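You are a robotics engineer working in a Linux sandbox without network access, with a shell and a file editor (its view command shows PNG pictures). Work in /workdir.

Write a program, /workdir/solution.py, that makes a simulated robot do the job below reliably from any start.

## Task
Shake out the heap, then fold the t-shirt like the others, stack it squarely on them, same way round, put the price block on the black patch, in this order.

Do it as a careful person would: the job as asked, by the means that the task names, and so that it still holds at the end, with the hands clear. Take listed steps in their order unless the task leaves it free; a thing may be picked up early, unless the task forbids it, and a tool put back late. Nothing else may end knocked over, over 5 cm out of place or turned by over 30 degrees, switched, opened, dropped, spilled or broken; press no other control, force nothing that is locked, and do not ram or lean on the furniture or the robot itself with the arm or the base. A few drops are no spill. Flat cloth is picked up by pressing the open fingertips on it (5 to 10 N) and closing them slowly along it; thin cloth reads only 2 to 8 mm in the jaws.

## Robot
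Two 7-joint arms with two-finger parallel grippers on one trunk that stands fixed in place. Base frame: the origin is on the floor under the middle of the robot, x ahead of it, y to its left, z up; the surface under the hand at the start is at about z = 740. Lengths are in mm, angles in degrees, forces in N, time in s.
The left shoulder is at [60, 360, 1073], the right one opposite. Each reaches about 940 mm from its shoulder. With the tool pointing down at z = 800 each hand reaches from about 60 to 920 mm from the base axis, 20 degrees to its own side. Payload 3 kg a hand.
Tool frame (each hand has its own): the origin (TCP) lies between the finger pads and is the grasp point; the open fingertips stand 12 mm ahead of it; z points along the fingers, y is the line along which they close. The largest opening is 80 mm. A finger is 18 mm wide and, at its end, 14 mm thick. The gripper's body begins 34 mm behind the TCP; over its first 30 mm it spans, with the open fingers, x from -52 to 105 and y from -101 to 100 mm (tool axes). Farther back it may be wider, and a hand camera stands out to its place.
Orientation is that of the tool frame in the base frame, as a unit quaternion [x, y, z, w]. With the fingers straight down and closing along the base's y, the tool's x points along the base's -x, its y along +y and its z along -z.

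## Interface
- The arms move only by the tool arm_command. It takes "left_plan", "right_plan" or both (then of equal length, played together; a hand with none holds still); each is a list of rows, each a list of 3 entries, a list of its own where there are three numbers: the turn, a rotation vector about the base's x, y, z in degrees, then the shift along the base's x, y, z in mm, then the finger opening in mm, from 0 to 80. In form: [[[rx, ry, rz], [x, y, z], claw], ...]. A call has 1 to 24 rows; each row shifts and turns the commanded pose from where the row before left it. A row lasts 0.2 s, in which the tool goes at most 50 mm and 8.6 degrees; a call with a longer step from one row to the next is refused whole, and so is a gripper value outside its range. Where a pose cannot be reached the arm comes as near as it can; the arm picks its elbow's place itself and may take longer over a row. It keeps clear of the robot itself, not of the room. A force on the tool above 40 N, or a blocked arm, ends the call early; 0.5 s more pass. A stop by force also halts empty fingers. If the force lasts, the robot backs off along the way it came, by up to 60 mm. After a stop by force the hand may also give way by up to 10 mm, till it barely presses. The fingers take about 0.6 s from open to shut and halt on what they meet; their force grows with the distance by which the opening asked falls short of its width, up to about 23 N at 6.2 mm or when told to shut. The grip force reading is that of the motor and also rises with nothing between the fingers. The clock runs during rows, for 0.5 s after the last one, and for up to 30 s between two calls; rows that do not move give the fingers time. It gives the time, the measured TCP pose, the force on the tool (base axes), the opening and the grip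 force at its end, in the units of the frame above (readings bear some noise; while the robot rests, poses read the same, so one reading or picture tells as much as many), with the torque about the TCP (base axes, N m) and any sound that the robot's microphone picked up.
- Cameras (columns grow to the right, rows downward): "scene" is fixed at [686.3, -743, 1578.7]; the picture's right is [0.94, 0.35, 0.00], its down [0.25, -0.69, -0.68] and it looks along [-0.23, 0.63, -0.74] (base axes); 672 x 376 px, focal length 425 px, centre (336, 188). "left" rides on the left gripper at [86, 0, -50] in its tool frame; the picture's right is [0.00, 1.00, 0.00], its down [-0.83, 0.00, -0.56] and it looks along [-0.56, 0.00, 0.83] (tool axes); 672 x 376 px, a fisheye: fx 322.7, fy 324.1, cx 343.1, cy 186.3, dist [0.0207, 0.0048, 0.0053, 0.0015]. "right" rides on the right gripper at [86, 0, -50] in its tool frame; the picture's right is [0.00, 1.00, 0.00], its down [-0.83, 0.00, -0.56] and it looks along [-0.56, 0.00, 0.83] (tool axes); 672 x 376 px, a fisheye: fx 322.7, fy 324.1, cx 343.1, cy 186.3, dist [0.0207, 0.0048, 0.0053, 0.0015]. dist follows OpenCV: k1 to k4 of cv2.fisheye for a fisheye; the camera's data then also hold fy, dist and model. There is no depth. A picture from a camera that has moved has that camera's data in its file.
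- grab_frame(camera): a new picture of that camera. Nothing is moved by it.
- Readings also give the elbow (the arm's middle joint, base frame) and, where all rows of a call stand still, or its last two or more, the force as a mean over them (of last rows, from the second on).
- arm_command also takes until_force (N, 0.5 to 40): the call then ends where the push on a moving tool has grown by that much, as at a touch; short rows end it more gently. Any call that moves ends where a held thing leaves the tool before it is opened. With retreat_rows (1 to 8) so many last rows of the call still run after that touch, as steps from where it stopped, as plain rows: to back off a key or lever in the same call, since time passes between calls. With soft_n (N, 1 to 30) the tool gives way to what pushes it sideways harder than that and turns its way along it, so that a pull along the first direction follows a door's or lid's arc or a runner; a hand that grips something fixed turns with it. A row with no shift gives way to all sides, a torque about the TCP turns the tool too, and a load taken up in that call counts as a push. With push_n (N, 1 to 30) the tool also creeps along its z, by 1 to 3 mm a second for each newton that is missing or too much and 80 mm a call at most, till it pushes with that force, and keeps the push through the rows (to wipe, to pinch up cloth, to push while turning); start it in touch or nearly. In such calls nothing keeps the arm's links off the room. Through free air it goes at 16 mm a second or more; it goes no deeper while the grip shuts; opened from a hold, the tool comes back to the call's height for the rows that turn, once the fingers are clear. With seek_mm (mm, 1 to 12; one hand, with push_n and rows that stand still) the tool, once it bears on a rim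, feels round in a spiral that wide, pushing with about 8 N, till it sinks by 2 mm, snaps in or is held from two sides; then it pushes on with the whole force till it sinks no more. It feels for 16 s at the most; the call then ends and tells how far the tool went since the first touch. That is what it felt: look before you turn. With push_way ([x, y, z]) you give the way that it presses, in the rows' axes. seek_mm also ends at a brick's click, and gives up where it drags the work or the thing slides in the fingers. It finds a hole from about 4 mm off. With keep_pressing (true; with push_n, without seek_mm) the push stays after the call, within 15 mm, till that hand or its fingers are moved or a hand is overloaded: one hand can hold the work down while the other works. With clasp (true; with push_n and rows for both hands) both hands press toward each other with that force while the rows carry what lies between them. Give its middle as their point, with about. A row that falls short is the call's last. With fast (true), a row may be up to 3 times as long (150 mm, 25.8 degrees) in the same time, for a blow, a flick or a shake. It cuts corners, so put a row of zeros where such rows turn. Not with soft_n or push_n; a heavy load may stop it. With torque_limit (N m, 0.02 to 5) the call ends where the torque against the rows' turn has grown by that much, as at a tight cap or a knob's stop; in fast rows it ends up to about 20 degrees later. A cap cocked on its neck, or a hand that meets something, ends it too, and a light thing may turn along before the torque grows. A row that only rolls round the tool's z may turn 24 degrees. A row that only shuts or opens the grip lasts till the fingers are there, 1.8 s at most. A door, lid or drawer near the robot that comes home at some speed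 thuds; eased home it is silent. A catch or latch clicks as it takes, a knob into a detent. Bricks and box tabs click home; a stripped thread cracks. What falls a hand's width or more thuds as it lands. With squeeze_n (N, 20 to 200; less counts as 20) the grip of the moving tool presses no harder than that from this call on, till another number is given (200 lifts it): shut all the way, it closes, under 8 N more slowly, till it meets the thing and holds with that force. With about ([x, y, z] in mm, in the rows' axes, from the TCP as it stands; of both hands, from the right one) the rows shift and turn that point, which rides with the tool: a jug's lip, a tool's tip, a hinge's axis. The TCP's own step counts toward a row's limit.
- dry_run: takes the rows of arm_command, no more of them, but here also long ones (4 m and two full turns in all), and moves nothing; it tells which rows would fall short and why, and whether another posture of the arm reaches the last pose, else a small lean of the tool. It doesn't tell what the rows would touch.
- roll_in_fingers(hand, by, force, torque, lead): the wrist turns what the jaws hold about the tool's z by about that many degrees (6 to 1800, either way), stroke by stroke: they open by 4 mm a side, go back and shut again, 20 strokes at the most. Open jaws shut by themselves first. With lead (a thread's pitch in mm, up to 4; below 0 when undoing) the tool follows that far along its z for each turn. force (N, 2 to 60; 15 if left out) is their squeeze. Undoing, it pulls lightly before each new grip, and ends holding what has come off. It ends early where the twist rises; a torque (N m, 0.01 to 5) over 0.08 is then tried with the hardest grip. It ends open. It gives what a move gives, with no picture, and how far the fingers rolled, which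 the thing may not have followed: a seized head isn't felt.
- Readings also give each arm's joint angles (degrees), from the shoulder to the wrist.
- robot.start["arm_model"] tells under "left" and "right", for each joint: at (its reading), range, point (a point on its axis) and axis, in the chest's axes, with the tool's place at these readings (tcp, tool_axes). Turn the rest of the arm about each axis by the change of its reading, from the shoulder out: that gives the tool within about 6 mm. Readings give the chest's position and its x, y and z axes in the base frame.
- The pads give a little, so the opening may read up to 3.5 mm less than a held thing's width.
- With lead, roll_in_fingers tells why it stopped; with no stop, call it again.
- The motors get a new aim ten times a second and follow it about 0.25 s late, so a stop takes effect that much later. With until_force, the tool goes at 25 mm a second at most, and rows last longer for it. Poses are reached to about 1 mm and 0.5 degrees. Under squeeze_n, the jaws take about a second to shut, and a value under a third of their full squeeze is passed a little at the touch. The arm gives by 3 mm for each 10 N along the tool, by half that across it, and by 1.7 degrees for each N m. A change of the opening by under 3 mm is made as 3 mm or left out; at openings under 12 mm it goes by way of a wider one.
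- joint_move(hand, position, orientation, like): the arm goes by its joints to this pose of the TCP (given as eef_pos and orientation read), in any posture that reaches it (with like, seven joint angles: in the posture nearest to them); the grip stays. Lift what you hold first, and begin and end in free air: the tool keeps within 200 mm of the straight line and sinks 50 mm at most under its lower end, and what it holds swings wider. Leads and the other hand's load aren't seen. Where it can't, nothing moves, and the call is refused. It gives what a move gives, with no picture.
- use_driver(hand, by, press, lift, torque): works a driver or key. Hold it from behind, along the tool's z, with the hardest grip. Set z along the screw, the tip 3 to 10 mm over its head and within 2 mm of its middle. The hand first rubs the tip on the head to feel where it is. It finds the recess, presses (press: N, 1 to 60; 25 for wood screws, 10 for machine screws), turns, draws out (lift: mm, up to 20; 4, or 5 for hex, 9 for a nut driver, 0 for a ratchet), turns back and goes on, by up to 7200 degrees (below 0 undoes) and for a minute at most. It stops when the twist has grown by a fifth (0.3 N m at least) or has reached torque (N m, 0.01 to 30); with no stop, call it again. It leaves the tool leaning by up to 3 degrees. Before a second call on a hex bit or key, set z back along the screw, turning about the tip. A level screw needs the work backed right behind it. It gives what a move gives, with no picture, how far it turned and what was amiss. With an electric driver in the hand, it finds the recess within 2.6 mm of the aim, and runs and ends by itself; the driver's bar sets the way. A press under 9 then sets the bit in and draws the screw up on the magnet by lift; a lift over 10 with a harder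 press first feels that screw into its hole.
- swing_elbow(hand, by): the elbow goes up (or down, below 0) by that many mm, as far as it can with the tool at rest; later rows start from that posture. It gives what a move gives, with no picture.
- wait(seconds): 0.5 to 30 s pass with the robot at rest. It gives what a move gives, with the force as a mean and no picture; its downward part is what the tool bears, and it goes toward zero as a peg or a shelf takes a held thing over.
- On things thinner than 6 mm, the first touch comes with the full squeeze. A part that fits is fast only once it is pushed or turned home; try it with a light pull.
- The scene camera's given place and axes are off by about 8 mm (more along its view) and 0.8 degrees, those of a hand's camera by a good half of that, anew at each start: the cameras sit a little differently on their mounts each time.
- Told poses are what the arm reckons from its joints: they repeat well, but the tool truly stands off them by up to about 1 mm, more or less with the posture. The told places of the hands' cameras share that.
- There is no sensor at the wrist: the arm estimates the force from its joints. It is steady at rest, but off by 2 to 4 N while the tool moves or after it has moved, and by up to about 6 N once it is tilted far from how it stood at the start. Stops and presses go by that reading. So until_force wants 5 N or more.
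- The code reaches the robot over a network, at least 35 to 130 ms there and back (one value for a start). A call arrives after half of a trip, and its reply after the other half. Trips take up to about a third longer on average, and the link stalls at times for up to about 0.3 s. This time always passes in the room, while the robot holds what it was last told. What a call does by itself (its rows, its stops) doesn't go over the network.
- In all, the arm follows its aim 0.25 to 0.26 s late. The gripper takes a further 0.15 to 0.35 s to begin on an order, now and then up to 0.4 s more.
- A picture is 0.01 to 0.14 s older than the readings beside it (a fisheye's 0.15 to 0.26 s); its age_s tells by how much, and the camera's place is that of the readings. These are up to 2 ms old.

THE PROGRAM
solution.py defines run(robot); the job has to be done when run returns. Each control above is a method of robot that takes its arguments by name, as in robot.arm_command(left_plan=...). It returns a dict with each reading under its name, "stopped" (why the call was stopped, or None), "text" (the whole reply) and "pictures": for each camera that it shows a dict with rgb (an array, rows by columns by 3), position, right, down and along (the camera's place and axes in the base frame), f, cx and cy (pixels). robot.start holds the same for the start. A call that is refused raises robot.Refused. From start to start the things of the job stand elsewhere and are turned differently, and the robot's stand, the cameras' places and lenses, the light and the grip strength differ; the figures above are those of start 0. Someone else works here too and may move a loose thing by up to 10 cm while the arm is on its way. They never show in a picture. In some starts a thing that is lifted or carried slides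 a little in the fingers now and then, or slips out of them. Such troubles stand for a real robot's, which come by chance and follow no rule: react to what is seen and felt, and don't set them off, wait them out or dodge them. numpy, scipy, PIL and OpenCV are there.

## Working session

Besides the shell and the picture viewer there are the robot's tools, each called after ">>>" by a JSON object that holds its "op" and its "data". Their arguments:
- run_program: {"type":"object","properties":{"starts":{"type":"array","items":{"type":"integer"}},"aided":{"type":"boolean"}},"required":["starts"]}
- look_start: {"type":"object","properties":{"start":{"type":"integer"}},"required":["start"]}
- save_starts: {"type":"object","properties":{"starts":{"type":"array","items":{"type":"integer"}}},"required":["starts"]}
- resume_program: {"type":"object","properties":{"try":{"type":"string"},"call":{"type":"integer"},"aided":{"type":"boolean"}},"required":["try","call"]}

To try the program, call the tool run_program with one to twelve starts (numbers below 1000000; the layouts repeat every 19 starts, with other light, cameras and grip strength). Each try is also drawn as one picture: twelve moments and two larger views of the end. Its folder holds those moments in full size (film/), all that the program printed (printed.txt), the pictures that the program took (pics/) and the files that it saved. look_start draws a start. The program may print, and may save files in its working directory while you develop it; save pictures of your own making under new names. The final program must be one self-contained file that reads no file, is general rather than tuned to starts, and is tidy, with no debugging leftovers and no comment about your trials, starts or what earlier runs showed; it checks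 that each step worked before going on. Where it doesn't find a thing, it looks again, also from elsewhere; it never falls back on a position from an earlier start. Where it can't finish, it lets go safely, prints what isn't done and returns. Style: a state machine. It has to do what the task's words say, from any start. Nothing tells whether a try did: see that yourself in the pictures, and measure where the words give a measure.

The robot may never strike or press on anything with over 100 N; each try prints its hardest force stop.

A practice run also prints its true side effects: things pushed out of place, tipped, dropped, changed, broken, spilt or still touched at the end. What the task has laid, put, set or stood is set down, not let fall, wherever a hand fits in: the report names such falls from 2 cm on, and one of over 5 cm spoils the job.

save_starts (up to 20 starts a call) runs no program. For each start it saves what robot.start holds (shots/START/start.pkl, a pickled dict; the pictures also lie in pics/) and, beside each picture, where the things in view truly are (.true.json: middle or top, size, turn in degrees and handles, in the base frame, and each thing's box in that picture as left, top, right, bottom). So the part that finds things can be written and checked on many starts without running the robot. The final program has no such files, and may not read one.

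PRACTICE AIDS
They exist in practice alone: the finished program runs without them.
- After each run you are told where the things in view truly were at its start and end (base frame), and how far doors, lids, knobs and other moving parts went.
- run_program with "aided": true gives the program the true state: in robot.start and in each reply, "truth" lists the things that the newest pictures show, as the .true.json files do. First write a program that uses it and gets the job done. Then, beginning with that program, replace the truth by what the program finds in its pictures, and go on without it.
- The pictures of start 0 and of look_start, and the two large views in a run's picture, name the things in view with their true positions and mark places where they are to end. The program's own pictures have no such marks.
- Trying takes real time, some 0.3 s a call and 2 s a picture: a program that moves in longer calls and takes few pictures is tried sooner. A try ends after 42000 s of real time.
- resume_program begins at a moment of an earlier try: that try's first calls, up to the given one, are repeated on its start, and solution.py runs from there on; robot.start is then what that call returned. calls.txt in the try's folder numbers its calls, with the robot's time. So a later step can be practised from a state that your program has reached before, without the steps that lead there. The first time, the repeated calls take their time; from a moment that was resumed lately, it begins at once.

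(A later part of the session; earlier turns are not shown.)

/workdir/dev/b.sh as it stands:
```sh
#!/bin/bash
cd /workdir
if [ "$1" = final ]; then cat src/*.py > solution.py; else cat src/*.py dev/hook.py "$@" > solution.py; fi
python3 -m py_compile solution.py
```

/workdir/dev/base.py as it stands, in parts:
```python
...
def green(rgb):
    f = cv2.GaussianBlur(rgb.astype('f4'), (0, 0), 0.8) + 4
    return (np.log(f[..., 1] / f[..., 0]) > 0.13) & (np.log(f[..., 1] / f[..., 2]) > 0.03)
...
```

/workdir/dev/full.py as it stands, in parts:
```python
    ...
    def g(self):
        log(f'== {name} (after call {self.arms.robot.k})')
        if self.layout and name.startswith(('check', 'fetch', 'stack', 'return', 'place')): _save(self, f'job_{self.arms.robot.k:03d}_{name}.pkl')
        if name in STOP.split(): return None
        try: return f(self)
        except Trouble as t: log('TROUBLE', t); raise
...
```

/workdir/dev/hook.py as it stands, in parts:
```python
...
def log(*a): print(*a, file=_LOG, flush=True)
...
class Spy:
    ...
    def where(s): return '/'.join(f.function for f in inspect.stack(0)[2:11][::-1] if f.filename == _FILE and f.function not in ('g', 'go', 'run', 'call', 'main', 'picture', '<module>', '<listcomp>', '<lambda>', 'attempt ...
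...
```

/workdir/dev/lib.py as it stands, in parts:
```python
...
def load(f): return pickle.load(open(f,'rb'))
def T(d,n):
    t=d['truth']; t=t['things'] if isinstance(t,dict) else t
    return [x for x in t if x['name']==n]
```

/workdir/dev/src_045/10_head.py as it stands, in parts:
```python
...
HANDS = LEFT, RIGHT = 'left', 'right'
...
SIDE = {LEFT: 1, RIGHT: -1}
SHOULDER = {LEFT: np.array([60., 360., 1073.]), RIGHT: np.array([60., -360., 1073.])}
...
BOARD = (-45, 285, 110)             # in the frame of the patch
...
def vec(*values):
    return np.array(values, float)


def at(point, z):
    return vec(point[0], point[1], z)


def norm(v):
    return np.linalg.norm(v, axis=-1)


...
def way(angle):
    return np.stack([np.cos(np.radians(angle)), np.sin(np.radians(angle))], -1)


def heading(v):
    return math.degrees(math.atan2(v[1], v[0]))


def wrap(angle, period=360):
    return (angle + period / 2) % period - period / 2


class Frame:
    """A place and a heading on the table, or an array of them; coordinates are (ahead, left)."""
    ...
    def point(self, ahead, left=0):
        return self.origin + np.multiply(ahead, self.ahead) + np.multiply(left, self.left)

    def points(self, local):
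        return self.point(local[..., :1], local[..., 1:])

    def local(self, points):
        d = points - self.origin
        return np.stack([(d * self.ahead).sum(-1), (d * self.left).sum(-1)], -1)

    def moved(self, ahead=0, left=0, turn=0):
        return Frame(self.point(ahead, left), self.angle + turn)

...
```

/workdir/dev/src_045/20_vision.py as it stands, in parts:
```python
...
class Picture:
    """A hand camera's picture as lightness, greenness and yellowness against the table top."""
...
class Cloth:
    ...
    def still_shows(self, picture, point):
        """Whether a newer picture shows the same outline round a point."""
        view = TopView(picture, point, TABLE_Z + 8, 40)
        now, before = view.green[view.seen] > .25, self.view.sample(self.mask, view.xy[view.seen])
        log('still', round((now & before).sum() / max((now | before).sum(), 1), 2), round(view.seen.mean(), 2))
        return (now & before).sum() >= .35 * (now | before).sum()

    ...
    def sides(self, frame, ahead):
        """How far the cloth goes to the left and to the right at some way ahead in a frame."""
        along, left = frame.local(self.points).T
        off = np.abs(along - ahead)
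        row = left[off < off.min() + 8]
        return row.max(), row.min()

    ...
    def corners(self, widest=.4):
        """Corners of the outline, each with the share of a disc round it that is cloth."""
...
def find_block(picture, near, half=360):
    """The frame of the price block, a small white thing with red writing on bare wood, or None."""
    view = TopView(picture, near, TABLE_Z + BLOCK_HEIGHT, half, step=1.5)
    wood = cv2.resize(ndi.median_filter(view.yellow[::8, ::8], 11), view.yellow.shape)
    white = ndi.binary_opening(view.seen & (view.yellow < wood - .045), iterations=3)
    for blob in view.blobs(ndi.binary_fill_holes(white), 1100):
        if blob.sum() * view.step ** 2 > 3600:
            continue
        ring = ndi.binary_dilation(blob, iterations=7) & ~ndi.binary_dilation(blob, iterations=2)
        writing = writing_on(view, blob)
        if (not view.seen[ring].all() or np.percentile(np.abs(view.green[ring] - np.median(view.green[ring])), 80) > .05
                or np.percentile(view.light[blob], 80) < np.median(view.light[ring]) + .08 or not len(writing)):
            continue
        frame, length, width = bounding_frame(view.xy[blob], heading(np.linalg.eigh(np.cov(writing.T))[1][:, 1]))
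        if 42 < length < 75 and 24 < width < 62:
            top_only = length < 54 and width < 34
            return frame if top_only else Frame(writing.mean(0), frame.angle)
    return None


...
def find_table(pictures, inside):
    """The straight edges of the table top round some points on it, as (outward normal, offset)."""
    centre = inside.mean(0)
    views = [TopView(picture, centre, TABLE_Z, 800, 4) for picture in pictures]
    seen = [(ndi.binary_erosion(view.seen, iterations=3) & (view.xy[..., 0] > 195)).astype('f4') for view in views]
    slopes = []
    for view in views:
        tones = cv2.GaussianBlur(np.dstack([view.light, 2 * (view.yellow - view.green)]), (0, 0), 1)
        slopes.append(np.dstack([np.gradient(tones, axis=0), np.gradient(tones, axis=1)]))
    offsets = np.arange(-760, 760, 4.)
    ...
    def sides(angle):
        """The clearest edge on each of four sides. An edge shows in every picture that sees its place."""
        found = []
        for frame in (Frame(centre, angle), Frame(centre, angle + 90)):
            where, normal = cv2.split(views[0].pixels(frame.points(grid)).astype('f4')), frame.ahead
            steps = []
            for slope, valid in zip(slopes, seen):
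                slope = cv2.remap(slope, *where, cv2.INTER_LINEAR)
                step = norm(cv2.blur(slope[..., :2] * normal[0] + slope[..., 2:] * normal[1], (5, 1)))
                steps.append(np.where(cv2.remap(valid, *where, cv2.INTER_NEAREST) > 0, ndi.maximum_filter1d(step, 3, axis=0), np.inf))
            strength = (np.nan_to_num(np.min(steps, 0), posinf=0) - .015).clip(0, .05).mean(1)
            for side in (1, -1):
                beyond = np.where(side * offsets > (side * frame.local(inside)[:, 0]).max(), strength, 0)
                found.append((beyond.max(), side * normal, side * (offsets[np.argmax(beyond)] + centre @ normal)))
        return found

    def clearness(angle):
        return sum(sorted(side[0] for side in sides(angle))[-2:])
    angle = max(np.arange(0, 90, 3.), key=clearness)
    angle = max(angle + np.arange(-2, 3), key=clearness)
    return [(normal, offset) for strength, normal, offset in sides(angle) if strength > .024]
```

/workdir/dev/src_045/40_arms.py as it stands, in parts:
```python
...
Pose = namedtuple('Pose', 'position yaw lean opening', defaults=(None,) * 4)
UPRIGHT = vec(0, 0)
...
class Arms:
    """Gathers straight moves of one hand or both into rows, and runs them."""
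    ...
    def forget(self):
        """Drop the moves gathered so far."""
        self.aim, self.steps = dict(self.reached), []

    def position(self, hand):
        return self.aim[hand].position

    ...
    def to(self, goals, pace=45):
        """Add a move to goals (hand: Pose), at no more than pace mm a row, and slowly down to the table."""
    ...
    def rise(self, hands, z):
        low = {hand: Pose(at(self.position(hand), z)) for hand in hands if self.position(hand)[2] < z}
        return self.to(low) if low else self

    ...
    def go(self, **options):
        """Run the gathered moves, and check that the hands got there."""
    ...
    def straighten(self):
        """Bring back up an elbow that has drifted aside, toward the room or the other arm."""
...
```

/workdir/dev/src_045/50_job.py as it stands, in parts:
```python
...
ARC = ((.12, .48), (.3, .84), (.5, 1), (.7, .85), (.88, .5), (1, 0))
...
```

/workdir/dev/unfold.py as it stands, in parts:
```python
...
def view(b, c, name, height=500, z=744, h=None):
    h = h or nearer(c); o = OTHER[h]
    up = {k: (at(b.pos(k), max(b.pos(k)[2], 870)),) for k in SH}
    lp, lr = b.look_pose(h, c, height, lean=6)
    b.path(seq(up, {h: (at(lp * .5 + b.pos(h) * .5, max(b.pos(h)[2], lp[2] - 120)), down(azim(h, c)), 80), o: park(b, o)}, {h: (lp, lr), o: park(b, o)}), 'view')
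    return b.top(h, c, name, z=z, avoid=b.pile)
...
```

View /tmp/a.png

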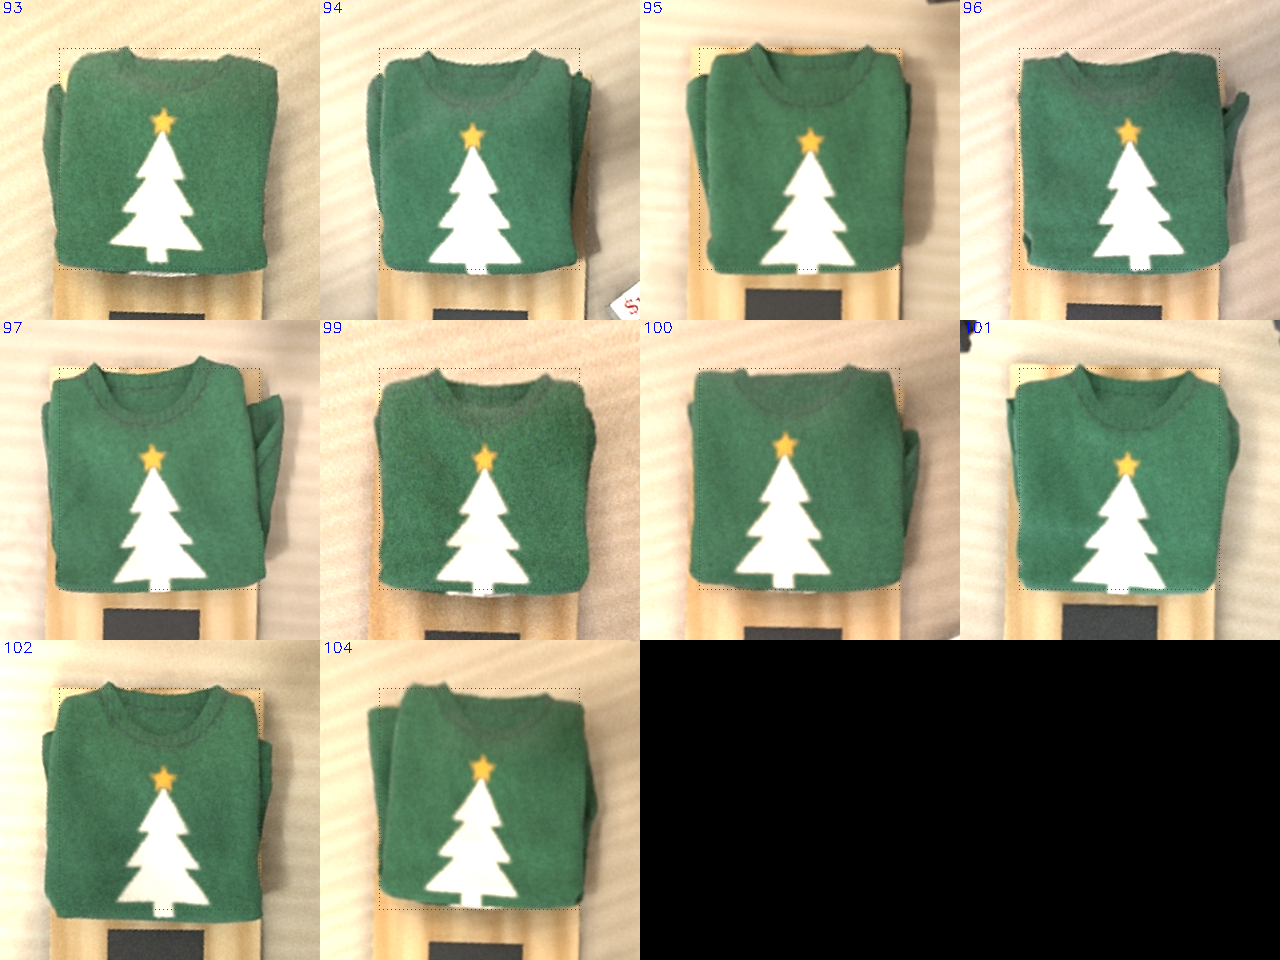

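View /tmp/b.png

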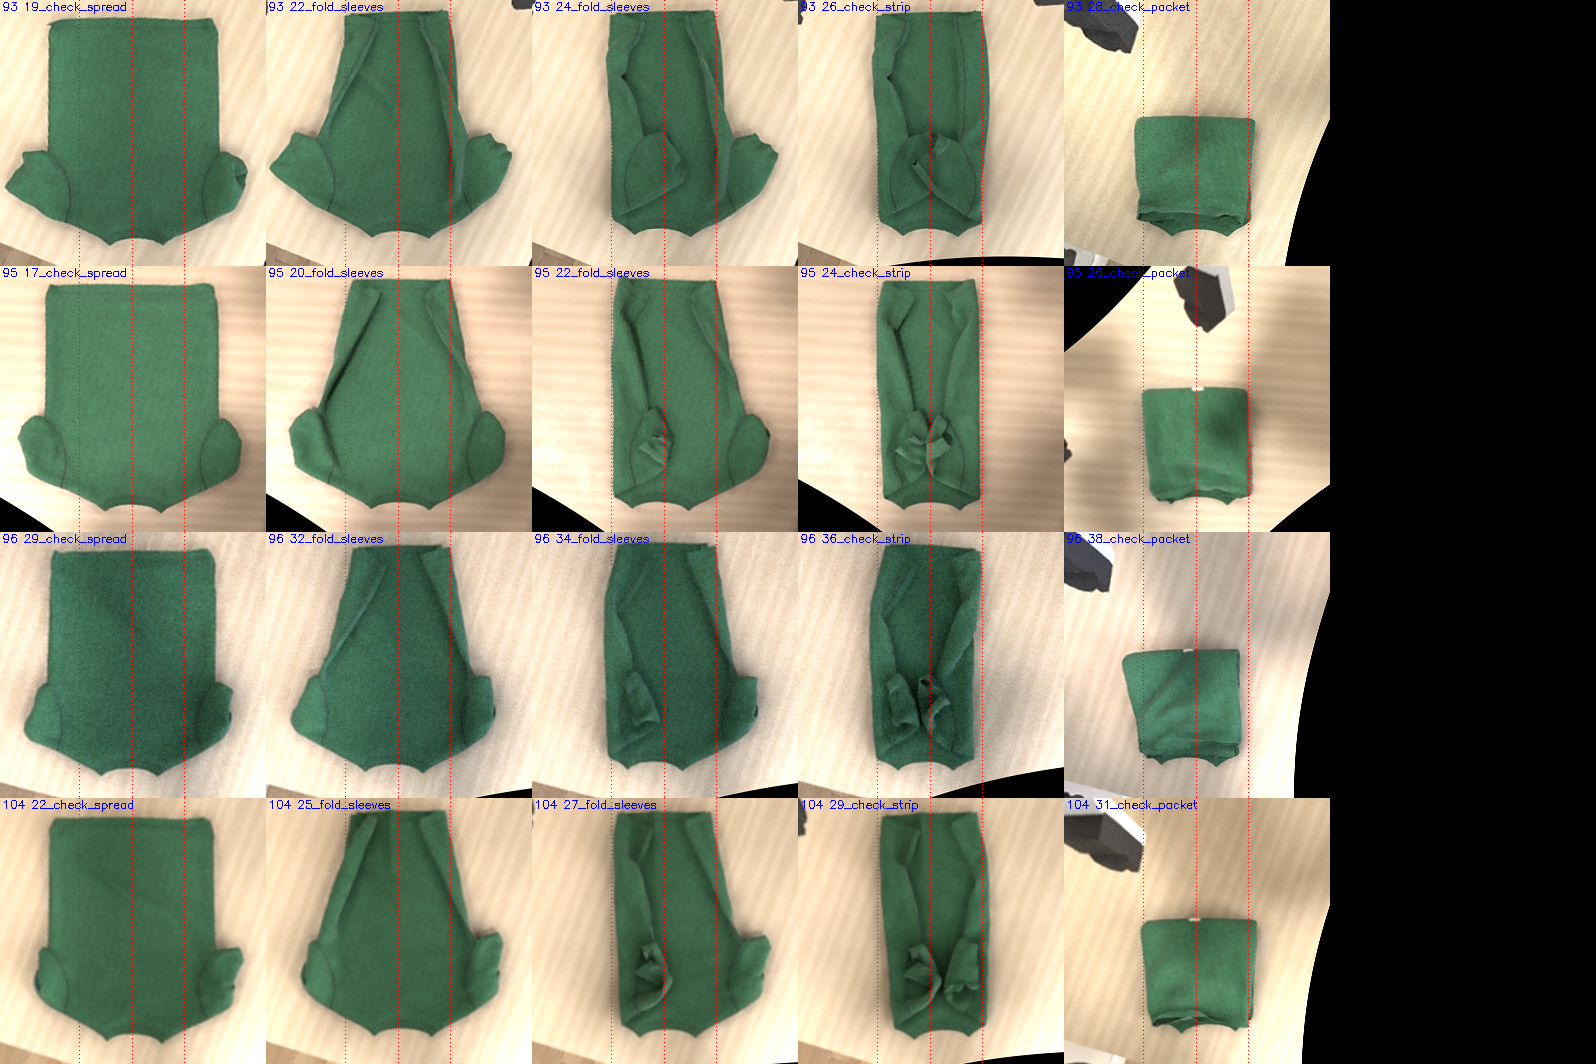

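```bash
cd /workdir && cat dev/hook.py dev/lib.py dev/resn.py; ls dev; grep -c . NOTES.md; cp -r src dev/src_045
```

```text
# ======== dev hook
import pickle, time, traceback, inspect
np.set_printoptions(precision=0, suppress=True, linewidth=200)
_FILE = inspect.currentframe().f_code.co_filename; _LOG = open('log.txt', 'w'); _T0 = time.time()
def log(*a): print(*a, file=_LOG, flush=True)
def _truth(r, name='green t-shirt'):
    t = r.get('truth') or []; t = t['things'] if isinstance(t, dict) else t
    return [x for x in t if x['name'] == name]
class Spy:
    def __init__(s, robot): s.r = robot; s.start = robot.start; s.Refused = robot.Refused; s.k = 0; s.n = 0
    def where(s): return '/'.join(f.function for f in inspect.stack(0)[2:11][::-1] if f.filename == _FILE and f.function not in ('g', 'go', 'run', 'call', 'main', 'picture', '<module>', '<listcomp>', '<lambda>', 'attempt', '_checked_go'))
    def __getattr__(s, name):
        def call(**kw):
            s.k += 1
            try: r = getattr(s.r, name)(**kw)
            except s.Refused as e: log(f'#{s.k} >> REFUSED', name, s.where(), str(e)[:300]); raise
            if name == 'dry_run':
                if 'every row' not in r['text']: log(f'#{s.k} DRY', s.where(), r['text'][:400])
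            elif name == 'grab_frame':
                s.n += 1; c = kw['camera']; tag = f'{s.n:02d}_' + s.where().split('/')[0]
                pickle.dump({'pic': r['pictures'][c], 'truth': r.get('truth'), 'mount': Spy.job.arms.mount_errors.get(c, np.zeros(6))}, open(f'v_{tag}.pkl', 'wb'))
                t = _truth(r); log(f'#{s.k} pic {tag} {c}', *([t[0]['top_z'], t[0]['lies_open'], np.array(t[0]['own_corners'] + [t[0]['neck']]).astype(int).tolist()] if t else []))
            else:
                log(f"#{s.k} [{time.time()-_T0:.0f}s {r['time_s']:.0f}] {s.where()}", *[f"|{h[0]} {np.round(r[h+'_eef_pos']).astype(int).tolist()} Fz{r[h+'_contact_force'][2]} w{r[h+'_width']} q{np.round(r[h+'_joint angles']).astype(int).tolist()} Ey{r[h+'_elbow'][1]:.0f}".replace(', ', ',') for h in HANDS if h + '_plan' in kw or name != 'arm_command'])
                for line in r['text'].split('\n'):
                    if line.strip() and not line.startswith(('left_', 'right_', 'chest', 'time_s', 'left joints', 'right joints', 'truth', 'stops so far')): log('      >>', line[:300])
            return r
        return call
def run(robot):
    try: main(Spy(robot))
    except Exception as e: log(traceback.format_exc()); print('CRASH', repr(e)[:150])
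import sys, glob, pickle, time
def log(*a): pass
exec(''.join(open(f).read() for f in sorted(glob.glob('/workdir/src/[1-4]*.py'))))
np.set_printoptions(precision=0, suppress=True, linewidth=200)
def load(f): return pickle.load(open(f,'rb'))
def T(d,n):
    t=d['truth']; t=t['things'] if isinstance(t,dict) else t
    return [x for x in t if x['name']==n]
#!/usr/bin/env python3
"""resn.py 039_start61:stack[:index] ... -> /tmp/resume.py (picked by the right hand's position)"""
import sys,glob,re
out=[]
for a in sys.argv[1:]:
    run,state,*i=a.split(':'); f=sorted(glob.glob(f'/workdir/runs/{run}/job_[0-9][0-9][0-9]_{state}.pkl'))[int(i[0]) if i else 0]; k=int(f.split('job_')[1][:3])
    pos=None
    for l in open(f'/workdir/runs/{run}/log.txt'):
        m=re.match(r'#(\d+) .*\|r \[(-?\d+),(-?\d+),(-?\d+)\]',l)
        if m and int(m[1])<=k: pos=[int(x) for x in m.groups()[1:]]
    out.append((pos,state,open(f,'rb').read().hex(),run)); print(run,'call',k,pos)
open('/tmp/resume.py','w').write('RESUMES=%r\n'%out)
b.sh
base.py
cal.py
e1.py
e10.py
e11.py
e12.py
e13.py
e14.py
e15.py
e16.py
e17.py
e18.py
e19.py
e2.py
e20.py
e3.py
e4.py
e5.py
e6.py
e7.py
e8.py
e9.py
ev.py
fl.py
fold.py
full.py
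geo.py
hook.py
kin.py
lay.py
layouts.pkl
lib.py
mk.sh
mont.py
old_50_job.py
pc.py
res.sh
resn.py
runner.py
show.sh
sl.py
src_039
src_044
st.py
steps.py
survey.py
tr.py
unfold.py
v1.py
x1.py
x2.py
x3.py
x4.py
x5.py
x6.py
zoom.py
54
```

```bash
cd /workdir && cat dev/x6.py | head -50; grep -h "SPREAD" runs/045_start{93,94,95,96,97,99,100,101,102,104}/log.txt | grep -v None | cut -c1-90 | awk 'NR%2==0' | head -20; nproc
```

```text
def main(robot):
    arms = Arms(robot)
    cases = [((450,-280),0,(480,20),0),((440,-330),8,(450,-20),0),((430,-380),12,(470,-30),0),((385,-471),18.4,(509,-162),10)]
    for LS, RS, half in ((13,7,68),(13,7,80)):
      for o, a, pk, pa in cases:
        log('CASE', LS, RS, half, o, a)
        pile, fold = Frame(o, a).moved(165), Frame(pk, pa).moved(82); S = {LEFT: LS, RIGHT: RS}
        def both(frame, ahead, z, tilt=0):
            tilt = np.clip((span(RIGHT, frame.point(ahead, -half)) - 370) / 10, 0, tilt)
            return {hand: Pose(at(frame.point(ahead, side * (half + 2)), z), frame.angle - 90 * side, frame.ahead * tilt - S[hand] * side * frame.left, 6) for hand, side in SIDE.items()}
        try:
            arms.rise(HANDS, 880).to({h: Pose(at(SHOULDER[h][:2] + (550, 0), 940), 0, UPRIGHT, 6) for h in HANDS}).go(); arms.straighten()
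            arms.to({h: p._replace(position=p.position + at(70 * SIDE[h] * fold.left, 0)) for h, p in both(fold, 0, 930).items()}).to(both(fold, 0, 850)).go()
            for back, z in ((60, 895), (120, 945), (150, 1020)): arms.to(both(fold, -back, z), 45)
            arms.to(both(pile, 40, 1025, 15), 45).to(both(pile, 120, 1015, 30), 45).go()
            for ahead, z in ((120, 965), (60, 918), (0, 872), (-55, 832), (-78, 816)): arms.to(both(pile, ahead, z, 30), 30)
            arms.go()
            arms.to(both(pile, -93, 822), 14).shift(HANDS, vec(0, 0, 70)).go()
        except Trouble as t: log('TROUBLE', t); arms.forget()
SPREAD [545. 209.] -23 0.737 (array([706., 141.]), -23, 275) cuffs (array([355.,  58.]), a
SPREAD [506. 323.] 53 0.649 (array([437., 162.]), -111, 259) cuffs (array([558., 116.]), a
SPREAD [562. 222.] -21 0.877 (array([722., 166.]), -25, 286) cuffs (array([396.,  68.]), a
SPREAD [545. -27.] 2 0.955 (array([739., -16.]), 1, 276) cuffs (array([ 422., -202.]), arr
SPREAD [541. 212.] -22 0.765 (array([704., 150.]), -21, 280) cuffs (array([522., 443.]), a
SPREAD [513. 155.] 52 0.703 (array([641.,  96.]), -31, 284) cuffs (array([528., 408.]), ar
SPREAD [589.  29.] -2 0.955 (array([783.,  25.]), -1, 282) cuffs (array([462., 212.]), arr
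SPREAD [572. 229.] -20 0.776 (array([540.,  77.]), -97, 302) cuffs (array([390.,  96.]), a
2
```

```bash
cd /workdir && cat > dev/x7.py <<'EOF'
def main(robot):
    arms = Arms(robot); Spy.job = None
    for S, half in ((15, 62), (18, 56), (15, 54)):
      for o, a in (((545,-27),2), ((562,222),-21), ((509,-162),10)):
        log('CASE', S, half, o, a); F = Frame(o, a); Z = 880
        try:
            arms.rise(HANDS, 880).to({h: Pose(at(SHOULDER[h][:2] + (550, 0), 940), 0, UPRIGHT, 36) for h in HANDS}).go(); arms.straighten()
            goals = {h: Pose(at(F.point(183, s * half), Z), F.angle - 90 * s, -4 * F.ahead - S * s * F.left, 36) for h, s in SIDE.items()}
            arms.to({h: g._replace(position=g.position + at(70 * SIDE[h] * F.left, 50)) for h, g in goals.items()}).to(goals).go()
            for share, height in ARC:
                arms.to({h: Pose(g.position + at(-332 * share * F.ahead, 100 * height), lean=g.lean + F.ahead * share * 22) for h, g in goals.items()}, 35)
            arms.go(); log('OK', np.round(F.local(np.array([arms.position(h)[:2] for h in HANDS]))))
        except Trouble as t: log('TROUBLE', t); arms.forget()
        with suppress(Trouble): arms.to({h: Pose(arms.position(h) + at(60 * SIDE[h] * F.left, 30)) for h in HANDS}).go()
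        arms.forget()
EOF
dev/b.sh dev/x7.py
```

```text
(no output)
```

>>> {"op": "run_program", "data": {"starts": [0], "aided": true}}

```text
start 0: the program ran to its end; ended at 133 s after 80 calls; force stops 0; side effects: none; picture: runs/046_start0/film.png
truly, at the start (base frame, mm): green t-shirt middle [748.0, 158.0, 775.0], its own corners (two of the hem, then the upper outer ends) [[649.0, 172.0, 742.0], [728.0, 127.0, 741.0], [791.0, 66.0, 741.0], [750.0, 262.0, 741.0]], the middle of its top edge [853.0, 161.0, 748.0], 23% lying open; price block middle [343.0, -235.0, 755.0], turned -92.0 degrees; black patch top [413.0, -412.0, 754.0], turned -90.0 degrees; folded green t-shirt middle [578.0, -417.0, 782.0], turned -89.0 degrees; pine display board middle [533.0, -413.0, 747.0], turned -90.0 degrees; folded green t-shirt middle [584.0, -411.0, 762.0], turned -92.0 degrees
truly, at the end (base frame, mm): green t-shirt middle [748.0, 158.0, 775.0], its own corners (two of the hem, then the upper outer ends) [[649.0, 172.0, 742.0], [728.0, 127.0, 741.0], [791.0, 66.0, 741.0], [750.0, 262.0, 741.0]], the middle of its top edge [853.0, 161.0, 748.0], 23% lying open; price block middle [343.0, -235.0, 755.0], turned -92.0 degrees; black patch top [413.0, -412.0, 754.0], turned -90.0 degrees; pine display board middle [533.0, -413.0, 747.0], turned -90.0 degrees; folded green t-shirt middle [578.0, -417.0, 782.0], turned -89.0 degrees; folded green t-shirt middle [584.0, -411.0, 762.0], turned -92.0 degrees
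```

```bash
cd /workdir && grep -v "^#.*straighten" runs/046_start0/log.txt | cut -c1-260
```

```text
CASE 15 62 (545, -27) 2
#2 [2s 3]  |l [610,359,941] Fz-0.3 w36.1 q[7,10,-7,126,2,44,-1] Ey354 |r [610,-360,940] Fz-1.3 w36.3 q[0,10,0,126,0,43,0] Ey-360
#4 [4s 7]  |l [725,42,879] Fz-1.0 w36.1 q[11,46,16,81,5,51,-69] Ey286 |r [730,-82,880] Fz-2.9 w36.3 q[4,45,21,84,1,52,-74] Ey-313
#6 [7s 11]  |l [394,30,880] Fz1.0 w36.1 q[47,7,-12,151,-59,-3,7] Ey285 |r [398,-94,880] Fz-1.9 w36.3 q[8,4,43,156,68,-7,-110] Ey-293
OK [[-149.   63.]
 [-149.  -62.]]
#8 [8s 12]  |l [393,89,910] Fz1.0 w36.1 q[48,-5,-16,163,-30,-2,-26] Ey336 |r [401,-154,909] Fz-2.4 w36.3 q[3,-11,39,163,62,8,-110] Ey-308
CASE 15 62 (562, 222) -21
#10 [10s 16]  |l [609,360,940] Fz0.3 w36.1 q[45,15,-46,126,15,45,-11] Ey305 |r [610,-360,941] Fz-2.7 w36.3 q[-37,13,37,126,-11,44,8] Ey-400
#14 [16s 26]  |l [755,214,881] Fz-0.9 w36.1 q[-5,47,18,79,0,63,-102] Ey358 |r [711,99,880] Fz-2.0 w36.3 q[22,55,17,68,-2,49,-37] Ey-224
#16 [18s 29]  |l [445,333,880] Fz0.9 w36.1 q[-15,-6,20,160,62,24,-164] Ey345 |r [401,218,880] Fz-1.4 w36.3 q[59,30,1,111,-38,26,24] Ey-163
OK [[-149.   62.]
 [-149.  -62.]]
#18 [19s 30]  |l [467,389,910] Fz1.0 w36.1 q[-21,-8,14,156,49,32,-160] Ey354 |r [379,161,910] Fz-2.2 w36.3 q[58,19,1,124,-40,24,24] Ey-208
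CASE 15 62 (509, -162) 10
#20 [22s 35]  |l [611,360,941] Fz-1.0 w36.1 q[-15,11,15,126,-5,44,4] Ey374 |r [609,-360,940] Fz-2.3 w36.3 q[20,11,-20,126,5,43,-4] Ey-340
#22 [25s 39]  |l [679,-69,878] Fz-0.6 w36.1 q[8,51,32,81,-14,48,-42] Ey275 |r [700,-191,880] Fz-1.9 w36.3 q[10,35,2,97,17,53,-99] Ey-315
#24 [27s 42]  |l [352,-127,881] Fz0.7 w36.1 q[37,18,19,132,-60,18,29] Ey234 |r [373,-250,880] Fz-1.8 w36.3 q[12,-13,7,168,30,28,-108] Ey-349
OK [[-148.   62.]
 [-149.  -63.]]
#26 [28s 43]  |l [342,-68,911] Fz0.4 w36.1 q[32,6,21,144,-52,14,22] Ey276 |r [384,-309,910] Fz-3.9 w36.3 q[5,-20,2,167,21,36,-111] Ey-360
CASE 18 56 (545, -27) 2
#28 [30s 47]  |l [609,359,941] Fz1.3 w36.1 q[4,10,-4,126,1,43,-1] Ey356 |r [609,-358,940] Fz-2.0 w36.3 q[-5,10,5,126,-1,44,1] Ey-364
#30 [33s 51]  |l [726,35,880] Fz0.5 w36.1 q[9,47,19,82,6,50,-71] Ey292 |r [730,-77,878] Fz-1.5 w36.3 q[0,47,25,84,1,51,-75] Ey-326
#32 [35s 55]  |l [394,24,880] Fz1.3 w36.1 q[53,7,-9,157,-4,-10,-40] Ey270 |r [398,-89,881] Fz-1.6 w36.3 q[3,8,48,148,103,-7,-146] Ey-294
OK [[-149.   56.]
 [-149.  -56.]]
#34 [37s 57]  |l [392,84,909] Fz0.6 w36.1 q[63,-4,-32,163,-32,-6,-25] Ey337 |r [400,-148,911] Fz-3.8 w36.3 q[-7,-13,49,161,74,12,-120] Ey-296
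CASE 18 56 (562, 222) -21
#36 [39s 61]  |l [610,360,940] Fz0.4 w36.1 q[60,22,-62,125,27,48,-19] Ey262 |r [609,-361,939] Fz-2.6 w36.3 q[-44,14,44,126,-14,45,10] Ey-412
#40 [45s 70]  |l [753,208,880] Fz0.9 w36.1 q[-6,48,19,78,3,64,-104] Ey360 |r [713,104,880] Fz-2.4 w36.3 q[21,55,18,69,0,45,-39] Ey-227
#42 [47s 74]  |l [444,327,880] Fz0.5 w36.1 q[-18,-6,21,159,63,28,-165] Ey345 |r [402,223,878] Fz-1.9 w36.3 q[62,31,-3,111,-39,22,25] Ey-157
OK [[-148.   56.]
 [-149.  -56.]]
#44 [48s 75]  |l [465,384,911] Fz2.5 w36.1 q[-24,-8,16,155,51,35,-162] Ey354 |r [380,168,909] Fz-3.4 w36.3 q[62,19,-4,124,-42,20,27] Ey-202
CASE 18 56 (509, -162) 10
#46 [51s 80]  |l [610,361,939] Fz0.9 w36.1 q[-16,11,16,126,-4,43,3] Ey376 |r [610,-360,941] Fz-3.1 w36.3 q[22,11,-23,126,7,44,-5] Ey-337
#49 [55s 86]  |l [680,-75,881] Fz0.0 w36.1 q[7,51,33,82,-13,44,-43] Ey278 |r [699,-186,879] Fz-1.3 w36.3 q[-4,36,18,98,10,51,-95] Ey-353
#51 [57s 90]  |l [352,-134,880] Fz0.4 w36.1 q[42,19,14,131,-63,14,33] Ey227 |r [372,-243,880] Fz-1.5 w36.3 q[-4,-14,25,166,43,31,-117] Ey-324
OK [[-149.   55.]
 [-149.  -56.]]
#53 [58s 92]  |l [342,-75,909] Fz1.5 w36.1 q[37,7,15,143,-58,10,27] Ey271 |r [382,-302,911] Fz-1.7 w36.3 q[-11,-20,19,166,34,40,-121] Ey-327
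CASE 15 54 (545, -27) 2
#55 [60s 95]  |l [610,360,941] Fz0.8 w36.1 q[6,10,-6,126,2,43,-1] Ey354 |r [611,-360,940] Fz-1.2 w36.3 q[-25,12,25,126,-7,44,4] Ey-386
#58 [63s 100]  |l [727,33,879] Fz0.1 w36.1 q[11,47,16,80,4,52,-68] Ey283 |r [729,-74,879] Fz-2.5 w36.3 q[6,46,19,83,3,52,-74] Ey-306
#60 [65s 104]  |l [393,22,881] Fz0.5 w36.1 q[43,8,-7,150,-59,-2,8] Ey284 |r [398,-86,880] Fz-1.7 w36.3 q[3,5,48,157,60,-8,-104] Ey-294
OK [[-150.   54.]
 [-149.  -54.]]
#62 [66s 105]  |l [391,82,911] Fz2.0 w36.1 q[44,-5,-10,163,-27,-2,-26] Ey332 |r [400,-146,910] Fz-2.7 w36.3 q[-1,-11,45,162,69,7,-114] Ey-302
CASE 15 54 (562, 222) -21
#64 [69s 108]  |l [610,360,941] Fz0.2 w36.1 q[42,14,-42,126,13,45,-10] Ey311 |r [611,-360,940] Fz-3.5 w36.3 q[-39,14,40,126,-13,45,9] Ey-406
#68 [74s 116]  |l [753,208,881] Fz1.3 w36.1 q[-5,47,19,79,0,63,-102] Ey356 |r [714,106,882] Fz-1.6 w36.3 q[23,56,17,64,-3,51,-36] Ey-219
#70 [76s 120]  |l [442,326,880] Fz0.8 w36.1 q[-14,-6,20,160,63,24,-163] Ey343 |r [402,225,879] Fz-1.6 w36.3 q[59,31,1,109,-38,26,23] Ey-159
OK [[-149.   54.]
 [-150.  -55.]]
#72 [77s 121]  |l [463,382,910] Fz1.1 w36.1 q[-20,-8,15,157,50,31,-160] Ey352 |r [381,168,909] Fz-0.6 w36.3 q[58,20,1,123,-39,24,24] Ey-203
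CASE 15 54 (509, -162) 10
#74 [79s 125]  |l [611,359,940] Fz0.5 w36.1 q[-15,11,15,126,-4,44,3] Ey375 |r [610,-360,939] Fz-1.6 w36.3 q[19,11,-19,126,6,44,-4] Ey-340
#76 [82s 129]  |l [679,-78,880] Fz0.4 w36.1 q[9,52,32,80,-15,47,-42] Ey270 |r [699,-182,880] Fz-1.4 w36.3 q[10,35,3,98,17,52,-99] Ey-314
#78 [84s 132]  |l [354,-134,881] Fz-0.1 w36.1 q[38,19,19,130,-59,18,29] Ey230 |r [372,-242,880] Fz-2.1 w36.3 q[12,-13,8,167,30,28,-106] Ey-347
OK [[-148.   54.]
 [-149.  -55.]]
#80 [85s 133]  |l [343,-76,910] Fz0.1 w36.1 q[33,7,20,142,-53,14,22] Ey272 |r [382,-301,910] Fz-1.6 w36.3 q[5,-20,3,167,21,36,-110] Ey-358
```

```bash
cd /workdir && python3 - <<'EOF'
import re
p='/workdir/src/20_vision.py'; s=open(p).read()
s=s.replace('''    """The straight edges of the table top round some points on it, as (outward normal, offset)."""''','''    """The edges of the table top round some points on it, as (outward normal, offset).

    Where no edge shows, the top is taken to end just beyond these points."""''')
s=s.replace("ndi.maximum_filter1d(step, 3, axis=0)","ndi.maximum_filter1d(step, 7, axis=0)")
s=s.replace('''            strength = (np.nan_to_num(np.min(steps, 0), posinf=0) - .015).clip(0, .05).mean(1)
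            for side in (1, -1):
                beyond = np.where(side * offsets > (side * frame.local(inside)[:, 0]).max(), strength, 0)
                found.append((beyond.max(), side * normal, side * (offsets[np.argmax(beyond)] + centre @ normal)))
''','''            strength = ndi.gaussian_filter1d((np.nan_to_num(np.min(steps, 0), posinf=0) - .015).clip(0, .05).mean(1), 1.5)
            for side in (1, -1):
                known = (side * frame.local(inside)[:, 0]).max()
                beyond = np.where(side * offsets > known, strength, 0)
                offset = side * offsets[np.argmax(beyond)] if beyond.max() > .027 else known + 30
                found.append((beyond.max(), side * normal, offset + side * centre @ normal))
''')
s=s.replace("    return [(normal, offset) for strength, normal, offset in sides(angle) if strength > .024]","    log([round(1000 * x[0]) for x in sides(angle)])\n    return [(normal, offset) for _, normal, offset in sides(angle)]")
s=s.replace("np.median(view.green[ring])), 80) > .05","np.median(view.green[ring])), 65) > .04")
s=s.replace("        log('still', round((now & before).sum() / max((now | before).sum(), 1), 2), round(view.seen.mean(), 2))\n","")
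open(p,'w').write(s)
EOF
cat > dev/tb.py <<'EOF'
#!/usr/bin/env python3
"""tb.py RUN... : table edges in the true patch frame"""
exec(open('/workdir/dev/lib.py').read())
from multiprocessing import Pool
def one(d):
    global log
    fs=sorted(glob.glob(d+'/v_0[1-4]_*.pkl'))[:4]
    if len(fs)<4: return d
    D=[load(f) for f in fs]; P=[Picture(x['pic']) for x in D]
    g=lambda n:[t for x in D for t in T(x,n)][0]
    b=g('pine display board'); home=Frame(b['centre'][:2],b['yaw']+90).moved(-120); k=g('price block'); h=g('green t-shirt')
    out=[]; log=lambda *a: out.append(a)
    heap=np.array(h['centre'][:2])
    inside=np.array([*home.corners(BOARD),home.point(560),k['centre'][:2],*(heap+60*way(np.arange(0,360,90)))])
    e=find_table(P,inside); e=sorted(zip(e,out[0][0]),key=lambda x: (heading(x[0][0])-home.angle+45)%360)
    bl=[find_block(p,vec(600,-150),640) for p in P]
    return d[10:]+' L%d '%(int(d.split('start')[1])%19)+' '.join(f'{n}:{o-home.origin@nn:.0f}({s})' for n,((nn,o),s) in zip(('far','left','near','right'),e))+f' ang {wrap(heading(e[0][0][0])):.0f} home {home.angle:.0f} blk '+str([None if x is None else int(norm(x.origin-k['centre'][:2])) for x in bl])
ds=[d for r in sys.argv[1:] for d in sorted(glob.glob(f'/workdir/runs/{r}*'))]
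with Pool(2) as p:
    for l in p.imap(one,ds): print(l[4:])
EOF
time python3 dev/tb.py 023 024 039 044 045
```

```text
kdir/runs/023_start19
kdir/runs/023_start20
kdir/runs/023_start21
kdir/runs/023_start22
kdir/runs/023_start23
kdir/runs/023_start24
kdir/runs/023_start25
kdir/runs/023_start26
kdir/runs/023_start27
kdir/runs/023_start28
kdir/runs/024_start29
kdir/runs/024_start30
kdir/runs/024_start31
kdir/runs/024_start32
kdir/runs/024_start33
kdir/runs/024_start34
kdir/runs/024_start35
kdir/runs/024_start36
kdir/runs/024_start37multiprocessing.pool.RemoteTraceback: 
"""
Traceback (most recent call last):
  File "/workdir/dev/tb.py", line 11, in one
    b=g('pine display board'); home=Frame(b['centre'][:2],b['yaw']+90).moved(-120); k=g('price block'); h=g('green t-shirt')
  File "/workdir/dev/tb.py", line 10, in <lambda>
    g=lambda n:[t for x in D for t in T(x,n)][0]
               ~~~~~~~~~~~~~~~~~~~~~~~~~~~~~~^^^
IndexError: list index out of range
"""

The above exception was the direct cause of the following exception:

Traceback (most recent call last):
  File "/workdir/dev/tb.py", line 20, in <module>
    for l in p.imap(one,ds): print(l[4:])
             ~~~~~~^^^^^^^^
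IndexError: list index out of range

real	0m0.672s
user	0m0.738s
sys	0m0.131s
```

```bash
cd /workdir && ls runs/023_start19 runs/039_start57 | head -40; python3 - <<'EOF'
exec(open('/workdir/dev/lib.py').read())
for f in sorted(glob.glob('/workdir/runs/045_start98/v_0[1-6]*')):
    D=load(f); t=D['truth']; t=t['things'] if isinstance(t,dict) else t
    print(f,[ (x['name'],x.get('yaw')) for x in t])
L=load('/workdir/dev/layouts.pkl'); print(type(L)); print(L[0] if not isinstance(L,dict) else list(L.items())[0])
EOF
```

```text
runs/023_start19:
calls.txt
film.png
log.txt
printed.txt
solution.py
v_01far_left.pkl
v_02far_right.pkl
v_03near_left.pkl
v_04near_right.pkl
v_05board_right.pkl
v_06block_right.pkl
v_07heap_left.pkl

runs/039_start57:
calls.txt
film.png
job_011_check_spread.pkl
job_039_check_spread.pkl
job_057_check_spread.pkl
job_078_check_strip.pkl
job_090_check_strip.pkl
job_102_check_strip.pkl
job_118_check_packet.pkl
job_130_fetch_board.pkl
job_138_fetch_board.pkl
job_146_fetch_board.pkl
job_150_stack.pkl
job_177_check_packet.pkl
job_234_return_board.pkl
job_241_return_board.pkl
job_252_return_board.pkl
job_255_check_spread.pkl
job_274_check_spread.pkl
job_302_check_spread.pkl
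job_321_check_spread.pkl
job_340_check_spread.pkl
job_359_check_spread.pkl
job_378_check_spread.pkl
job_406_check_spread.pkl
/workdir/runs/045_start98/v_01_survey.pkl [('green t-shirt', None), ('price block', -60.0), ('black patch', -35.0)]
/workdir/runs/045_start98/v_02_survey.pkl [('green t-shirt', None), ('price block', -60.0), ('black patch', -35.0)]
/workdir/runs/045_start98/v_03_survey.pkl [('green t-shirt', None), ('price block', -60.0), ('black patch', -35.0)]
/workdir/runs/045_start98/v_04_survey.pkl [('green t-shirt', None), ('price block', -60.0), ('black patch', -35.0)]
/workdir/runs/045_start98/v_05_survey.pkl [('green t-shirt', None), ('price block', -60.0), ('black patch', -35.0), ('folded green t-shirt', -34.0), ('pine display board', -35.0), ('folded green t-shirt', -37.0)]
/workdir/runs/045_start98/v_06_check_spread.pkl [('green t-shirt', None), ('price block', -60.0), ('black patch', -35.0), ('pine display board', -35.0), ('folded green t-shirt', -34.0), ('folded green t-shirt', -37.0)]
<class 'dict'>
('19', ([(array([1., 0.]), np.float64(1088.3218138312009)), (array([-1., -0.]), np.float64(-288.321813831201)), (array([-0.,  1.]), np.float64(304.7220281802969)), (array([ 0., -1.]), np.float64(999.2779718197031))], array([ 413., -412.]), 0.0, array([ 343., -235.]), -92.0, [748.0, 158.0, 775.0]))
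```

```bash
cd /workdir && sed -i "s/b=g('pine display board'); home=Frame(b\['centre'\]\[:2\],b\['yaw'\]+90).moved(-120)/b=g('black patch'); home=Frame(b['centre'][:2],b['yaw']+90)/; s/v_0\[1-4\]_\*.pkl/v_0[1-4]*.pkl/" dev/tb.py && time python3 dev/tb.py 023 024 039 044 045 | cut -c10-
```

```text
multiprocessing.pool.RemoteTraceback: 
"""
Traceback (most recent call last):
  File "/workdir/dev/tb.py", line 11, in one
    b=g('black patch'); home=Frame(b['centre'][:2],b['yaw']+90); k=g('price block'); h=g('green t-shirt')
                                   ~^^^^^^^^^^
KeyError: 'centre'
"""

The above exception was the direct cause of the following exception:

Traceback (most recent call last):
  File "/workdir/dev/tb.py", line 20, in <module>
    for l in p.imap(one,ds): print(l[4:])
             ~~~~~~^^^^^^^^
KeyError: 'centre'

real	0m0.544s
user	0m0.675s
sys	0m0.099s
```

```bash
cd /workdir && sed -i "s/home=Frame(b\['centre'\]\[:2\]/home=Frame(b['top'][:2]/" dev/tb.py && time python3 dev/tb.py 023 024 039 044 045 | cut -c10-
```

```text
19 L0 far:679(43) left:738(46) near:113(50) right:140(17) ang 0 home 0 blk [None, None, None, 2]
20 L1 far:721(41) left:749(45) near:71(46) right:150(19) ang 46 home 44 blk [None, 11, None, 15]
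21 L2 far:716(36) left:760(45) near:84(50) right:179(17) ang 0 home -8 blk [None, None, None, 3]
22 L3 far:665(50) left:779(44) near:131(49) right:146(18) ang 45 home 55 blk [None, 3, None, 5]
23 L4 far:724(44) left:776(45) near:84(47) right:144(20) ang 46 home 51 blk [None, 9, None, 10]
24 L5 far:685(40) left:789(40) near:111(49) right:143(20) ang 45 home 49 blk [None, 4, None, 3]
25 L6 far:701(41) left:743(45) near:95(50) right:169(19) ang 0 home -6 blk [None, None, None, 7]
26 L7 far:587(26) left:751(40) near:111(49) right:169(16) ang 0 home -6 blk [None, None, 5, 10]
27 L8 far:675(48) left:741(44) near:129(50) right:183(14) ang 45 home 36 blk [None, 1, None, 1]
28 L9 far:670(40) left:777(45) near:122(50) right:142(20) ang 45 home 47 blk [None, 10, None, 9]
29 L10 far:702(41) left:779(44) near:98(50) right:143(20) ang 45 home 49 blk [None, 9, None, 8]
30 L11 far:660(30) left:809(48) near:136(50) right:144(17) ang 0 home 6 blk [None, None, None, 6]
31 L12 far:681(37) left:772(44) near:107(50) right:155(17) ang -1 home -4 blk [None, None, None, 1]
32 L13 far:703(38) left:738(43) near:93(50) right:145(23) ang 0 home -1 blk [None, None, None, 4]
33 L14 far:663(39) left:776(47) near:121(50) right:155(22) ang -1 home -4 blk [None, None, 6, 8]
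34 L15 far:684(50) left:791(43) near:116(49) right:146(15) ang 45 home 55 blk [None, 7, None, 4]
35 L16 far:686(33) left:748(45) near:98(50) right:140(20) ang 0 home 0 blk [None, None, None, 5]
36 L17 far:698(46) left:750(42) near:106(49) right:150(20) ang 45 home 43 blk [None, 9, None, 10]
37 L18 far:691(31) left:748(45) near:85(50) right:155(17) ang 44 home 41 blk [16, 17, None, None]
57 L0 far:683(39) left:741(44) near:113(50) right:140(21) ang 0 home 0 blk [None, None, None, 1]
58 L1 far:709(37) left:758(45) near:75(50) right:145(20) ang 45 home 44 blk [None, 4, None, 5]
59 L2 far:585(25) left:764(40) near:92(49) right:179(14) ang 0 home -8 blk [27, None, None, 6]
61 L4 far:704(32) left:785(46) near:80(50) right:144(20) ang 45 home 51 blk [None, 6, None, 5]
63 L6 far:700(42) left:759(46) near:104(50) right:164(14) ang -1 home -6 blk [None, None, None, 9]
64 L7 far:680(39) left:759(43) near:112(50) right:164(18) ang -1 home -6 blk [None, None, None, 4]
66 L9 far:678(37) left:773(41) near:122(50) right:142(18) ang 45 home 47 blk [None, 11, None, 9]
68 L11 far:659(39) left:809(46) near:137(50) right:145(21) ang -1 home 6 blk [None, None, None, 3]
69 L12 far:589(24) left:768(42) near:106(50) right:160(18) ang 0 home -4 blk [None, None, 5, 9]
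73 L16 far:706(29) left:752(44) near:94(50) right:140(20) ang 0 home 0 blk [None, None, None, 4]
74 L17 far:690(49) left:746(43) near:110(50) right:150(21) ang 45 home 43 blk [None, 4, None, 5]
75 L18 far:712(28) left:736(46) near:80(50) right:160(18) ang 45 home 41 blk [10, 12, None, None]
76 L0 far:659(43) left:734(42) near:125(50) right:140(17) ang 0 home 0 blk [None, None, None, 12]
77 L1 far:701(47) left:754(46) near:83(49) right:145(20) ang 45 home 44 blk [None, 13, None, 16]
78 L2 far:692(32) left:756(39) near:88(50) right:179(12) ang 0 home -8 blk [None, None, None, 1]
79 L3 far:661(41) left:783(46) near:131(50) right:146(18) ang 45 home 55 blk [6, 7, None, 6]
81 L5 far:685(45) left:789(45) near:115(49) right:143(21) ang 45 home 49 blk [None, 3, None, 4]
82 L6 far:689(42) left:735(46) near:99(50) right:164(18) ang -1 home -6 blk [None, None, None, 6]
84 L8 far:667(47) left:745(44) near:125(49) right:183(12) ang 45 home 36 blk [None, 10, None, 10]
86 L10 far:694(35) left:779(42) near:98(50) right:143(21) ang 45 home 49 blk [10, 5, None, 8]
87 L11 far:664(42) left:801(43) near:136(50) right:144(19) ang 0 home 6 blk [None, None, None, 4]
90 L14 far:675(41) left:776(45) near:117(50) right:155(22) ang -1 home -4 blk [None, None, None, 5]
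91 L15 far:668(41) left:783(46) near:124(49) right:146(18) ang 45 home 55 blk [None, 3, None, 3]
92 L16 far:686(32) left:744(45) near:98(50) right:140(20) ang 0 home 0 blk [None, None, None, 3]
100 L5 far:674(37) left:785(42) near:118(47) right:142(20) ang 46 home 49 blk [None, 4, None, 6]
101 L6 far:681(40) left:739(46) near:99(50) right:169(17) ang 0 home -6 blk [None, None, None, 8]
102 L7 far:688(37) left:763(43) near:112(50) right:164(22) ang -1 home -6 blk [None, None, None, 3]
103 L8 far:671(38) left:753(46) near:129(50) right:179(12) ang 44 home 36 blk [13, 9, None, 7]
104 L9 far:674(42) left:781(41) near:118(49) right:142(20) ang 45 home 47 blk [None, 13, None, 12]
93 L17 far:686(46) left:750(45) near:110(50) right:150(20) ang 45 home 43 blk [None, 9, None, 10]
94 L18 far:589(23) left:732(45) near:76(49) right:160(19) ang 45 home 41 blk [3, 12, None, None]
95 L0 far:675(38) left:742(43) near:121(49) right:141(17) ang -1 home 0 blk [None, None, None, 6]
96 L1 far:713(46) left:753(45) near:75(50) right:150(20) ang 46 home 44 blk [None, 10, None, 10]
97 L2 far:716(33) left:760(45) near:88(50) right:179(12) ang 0 home -8 blk [None, None, None, 0]
98 L3 far:654(45) left:775(45) near:126(39) right:146(12) ang 46 home 55 blk [13, 14, None, 17]
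99 L4 far:712(43) left:781(45) near:88(49) right:144(21) ang 45 home 51 blk [None, 2, None, 1]
real	0m37.438s
user	1m9.511s
sys	0m3.826s
```

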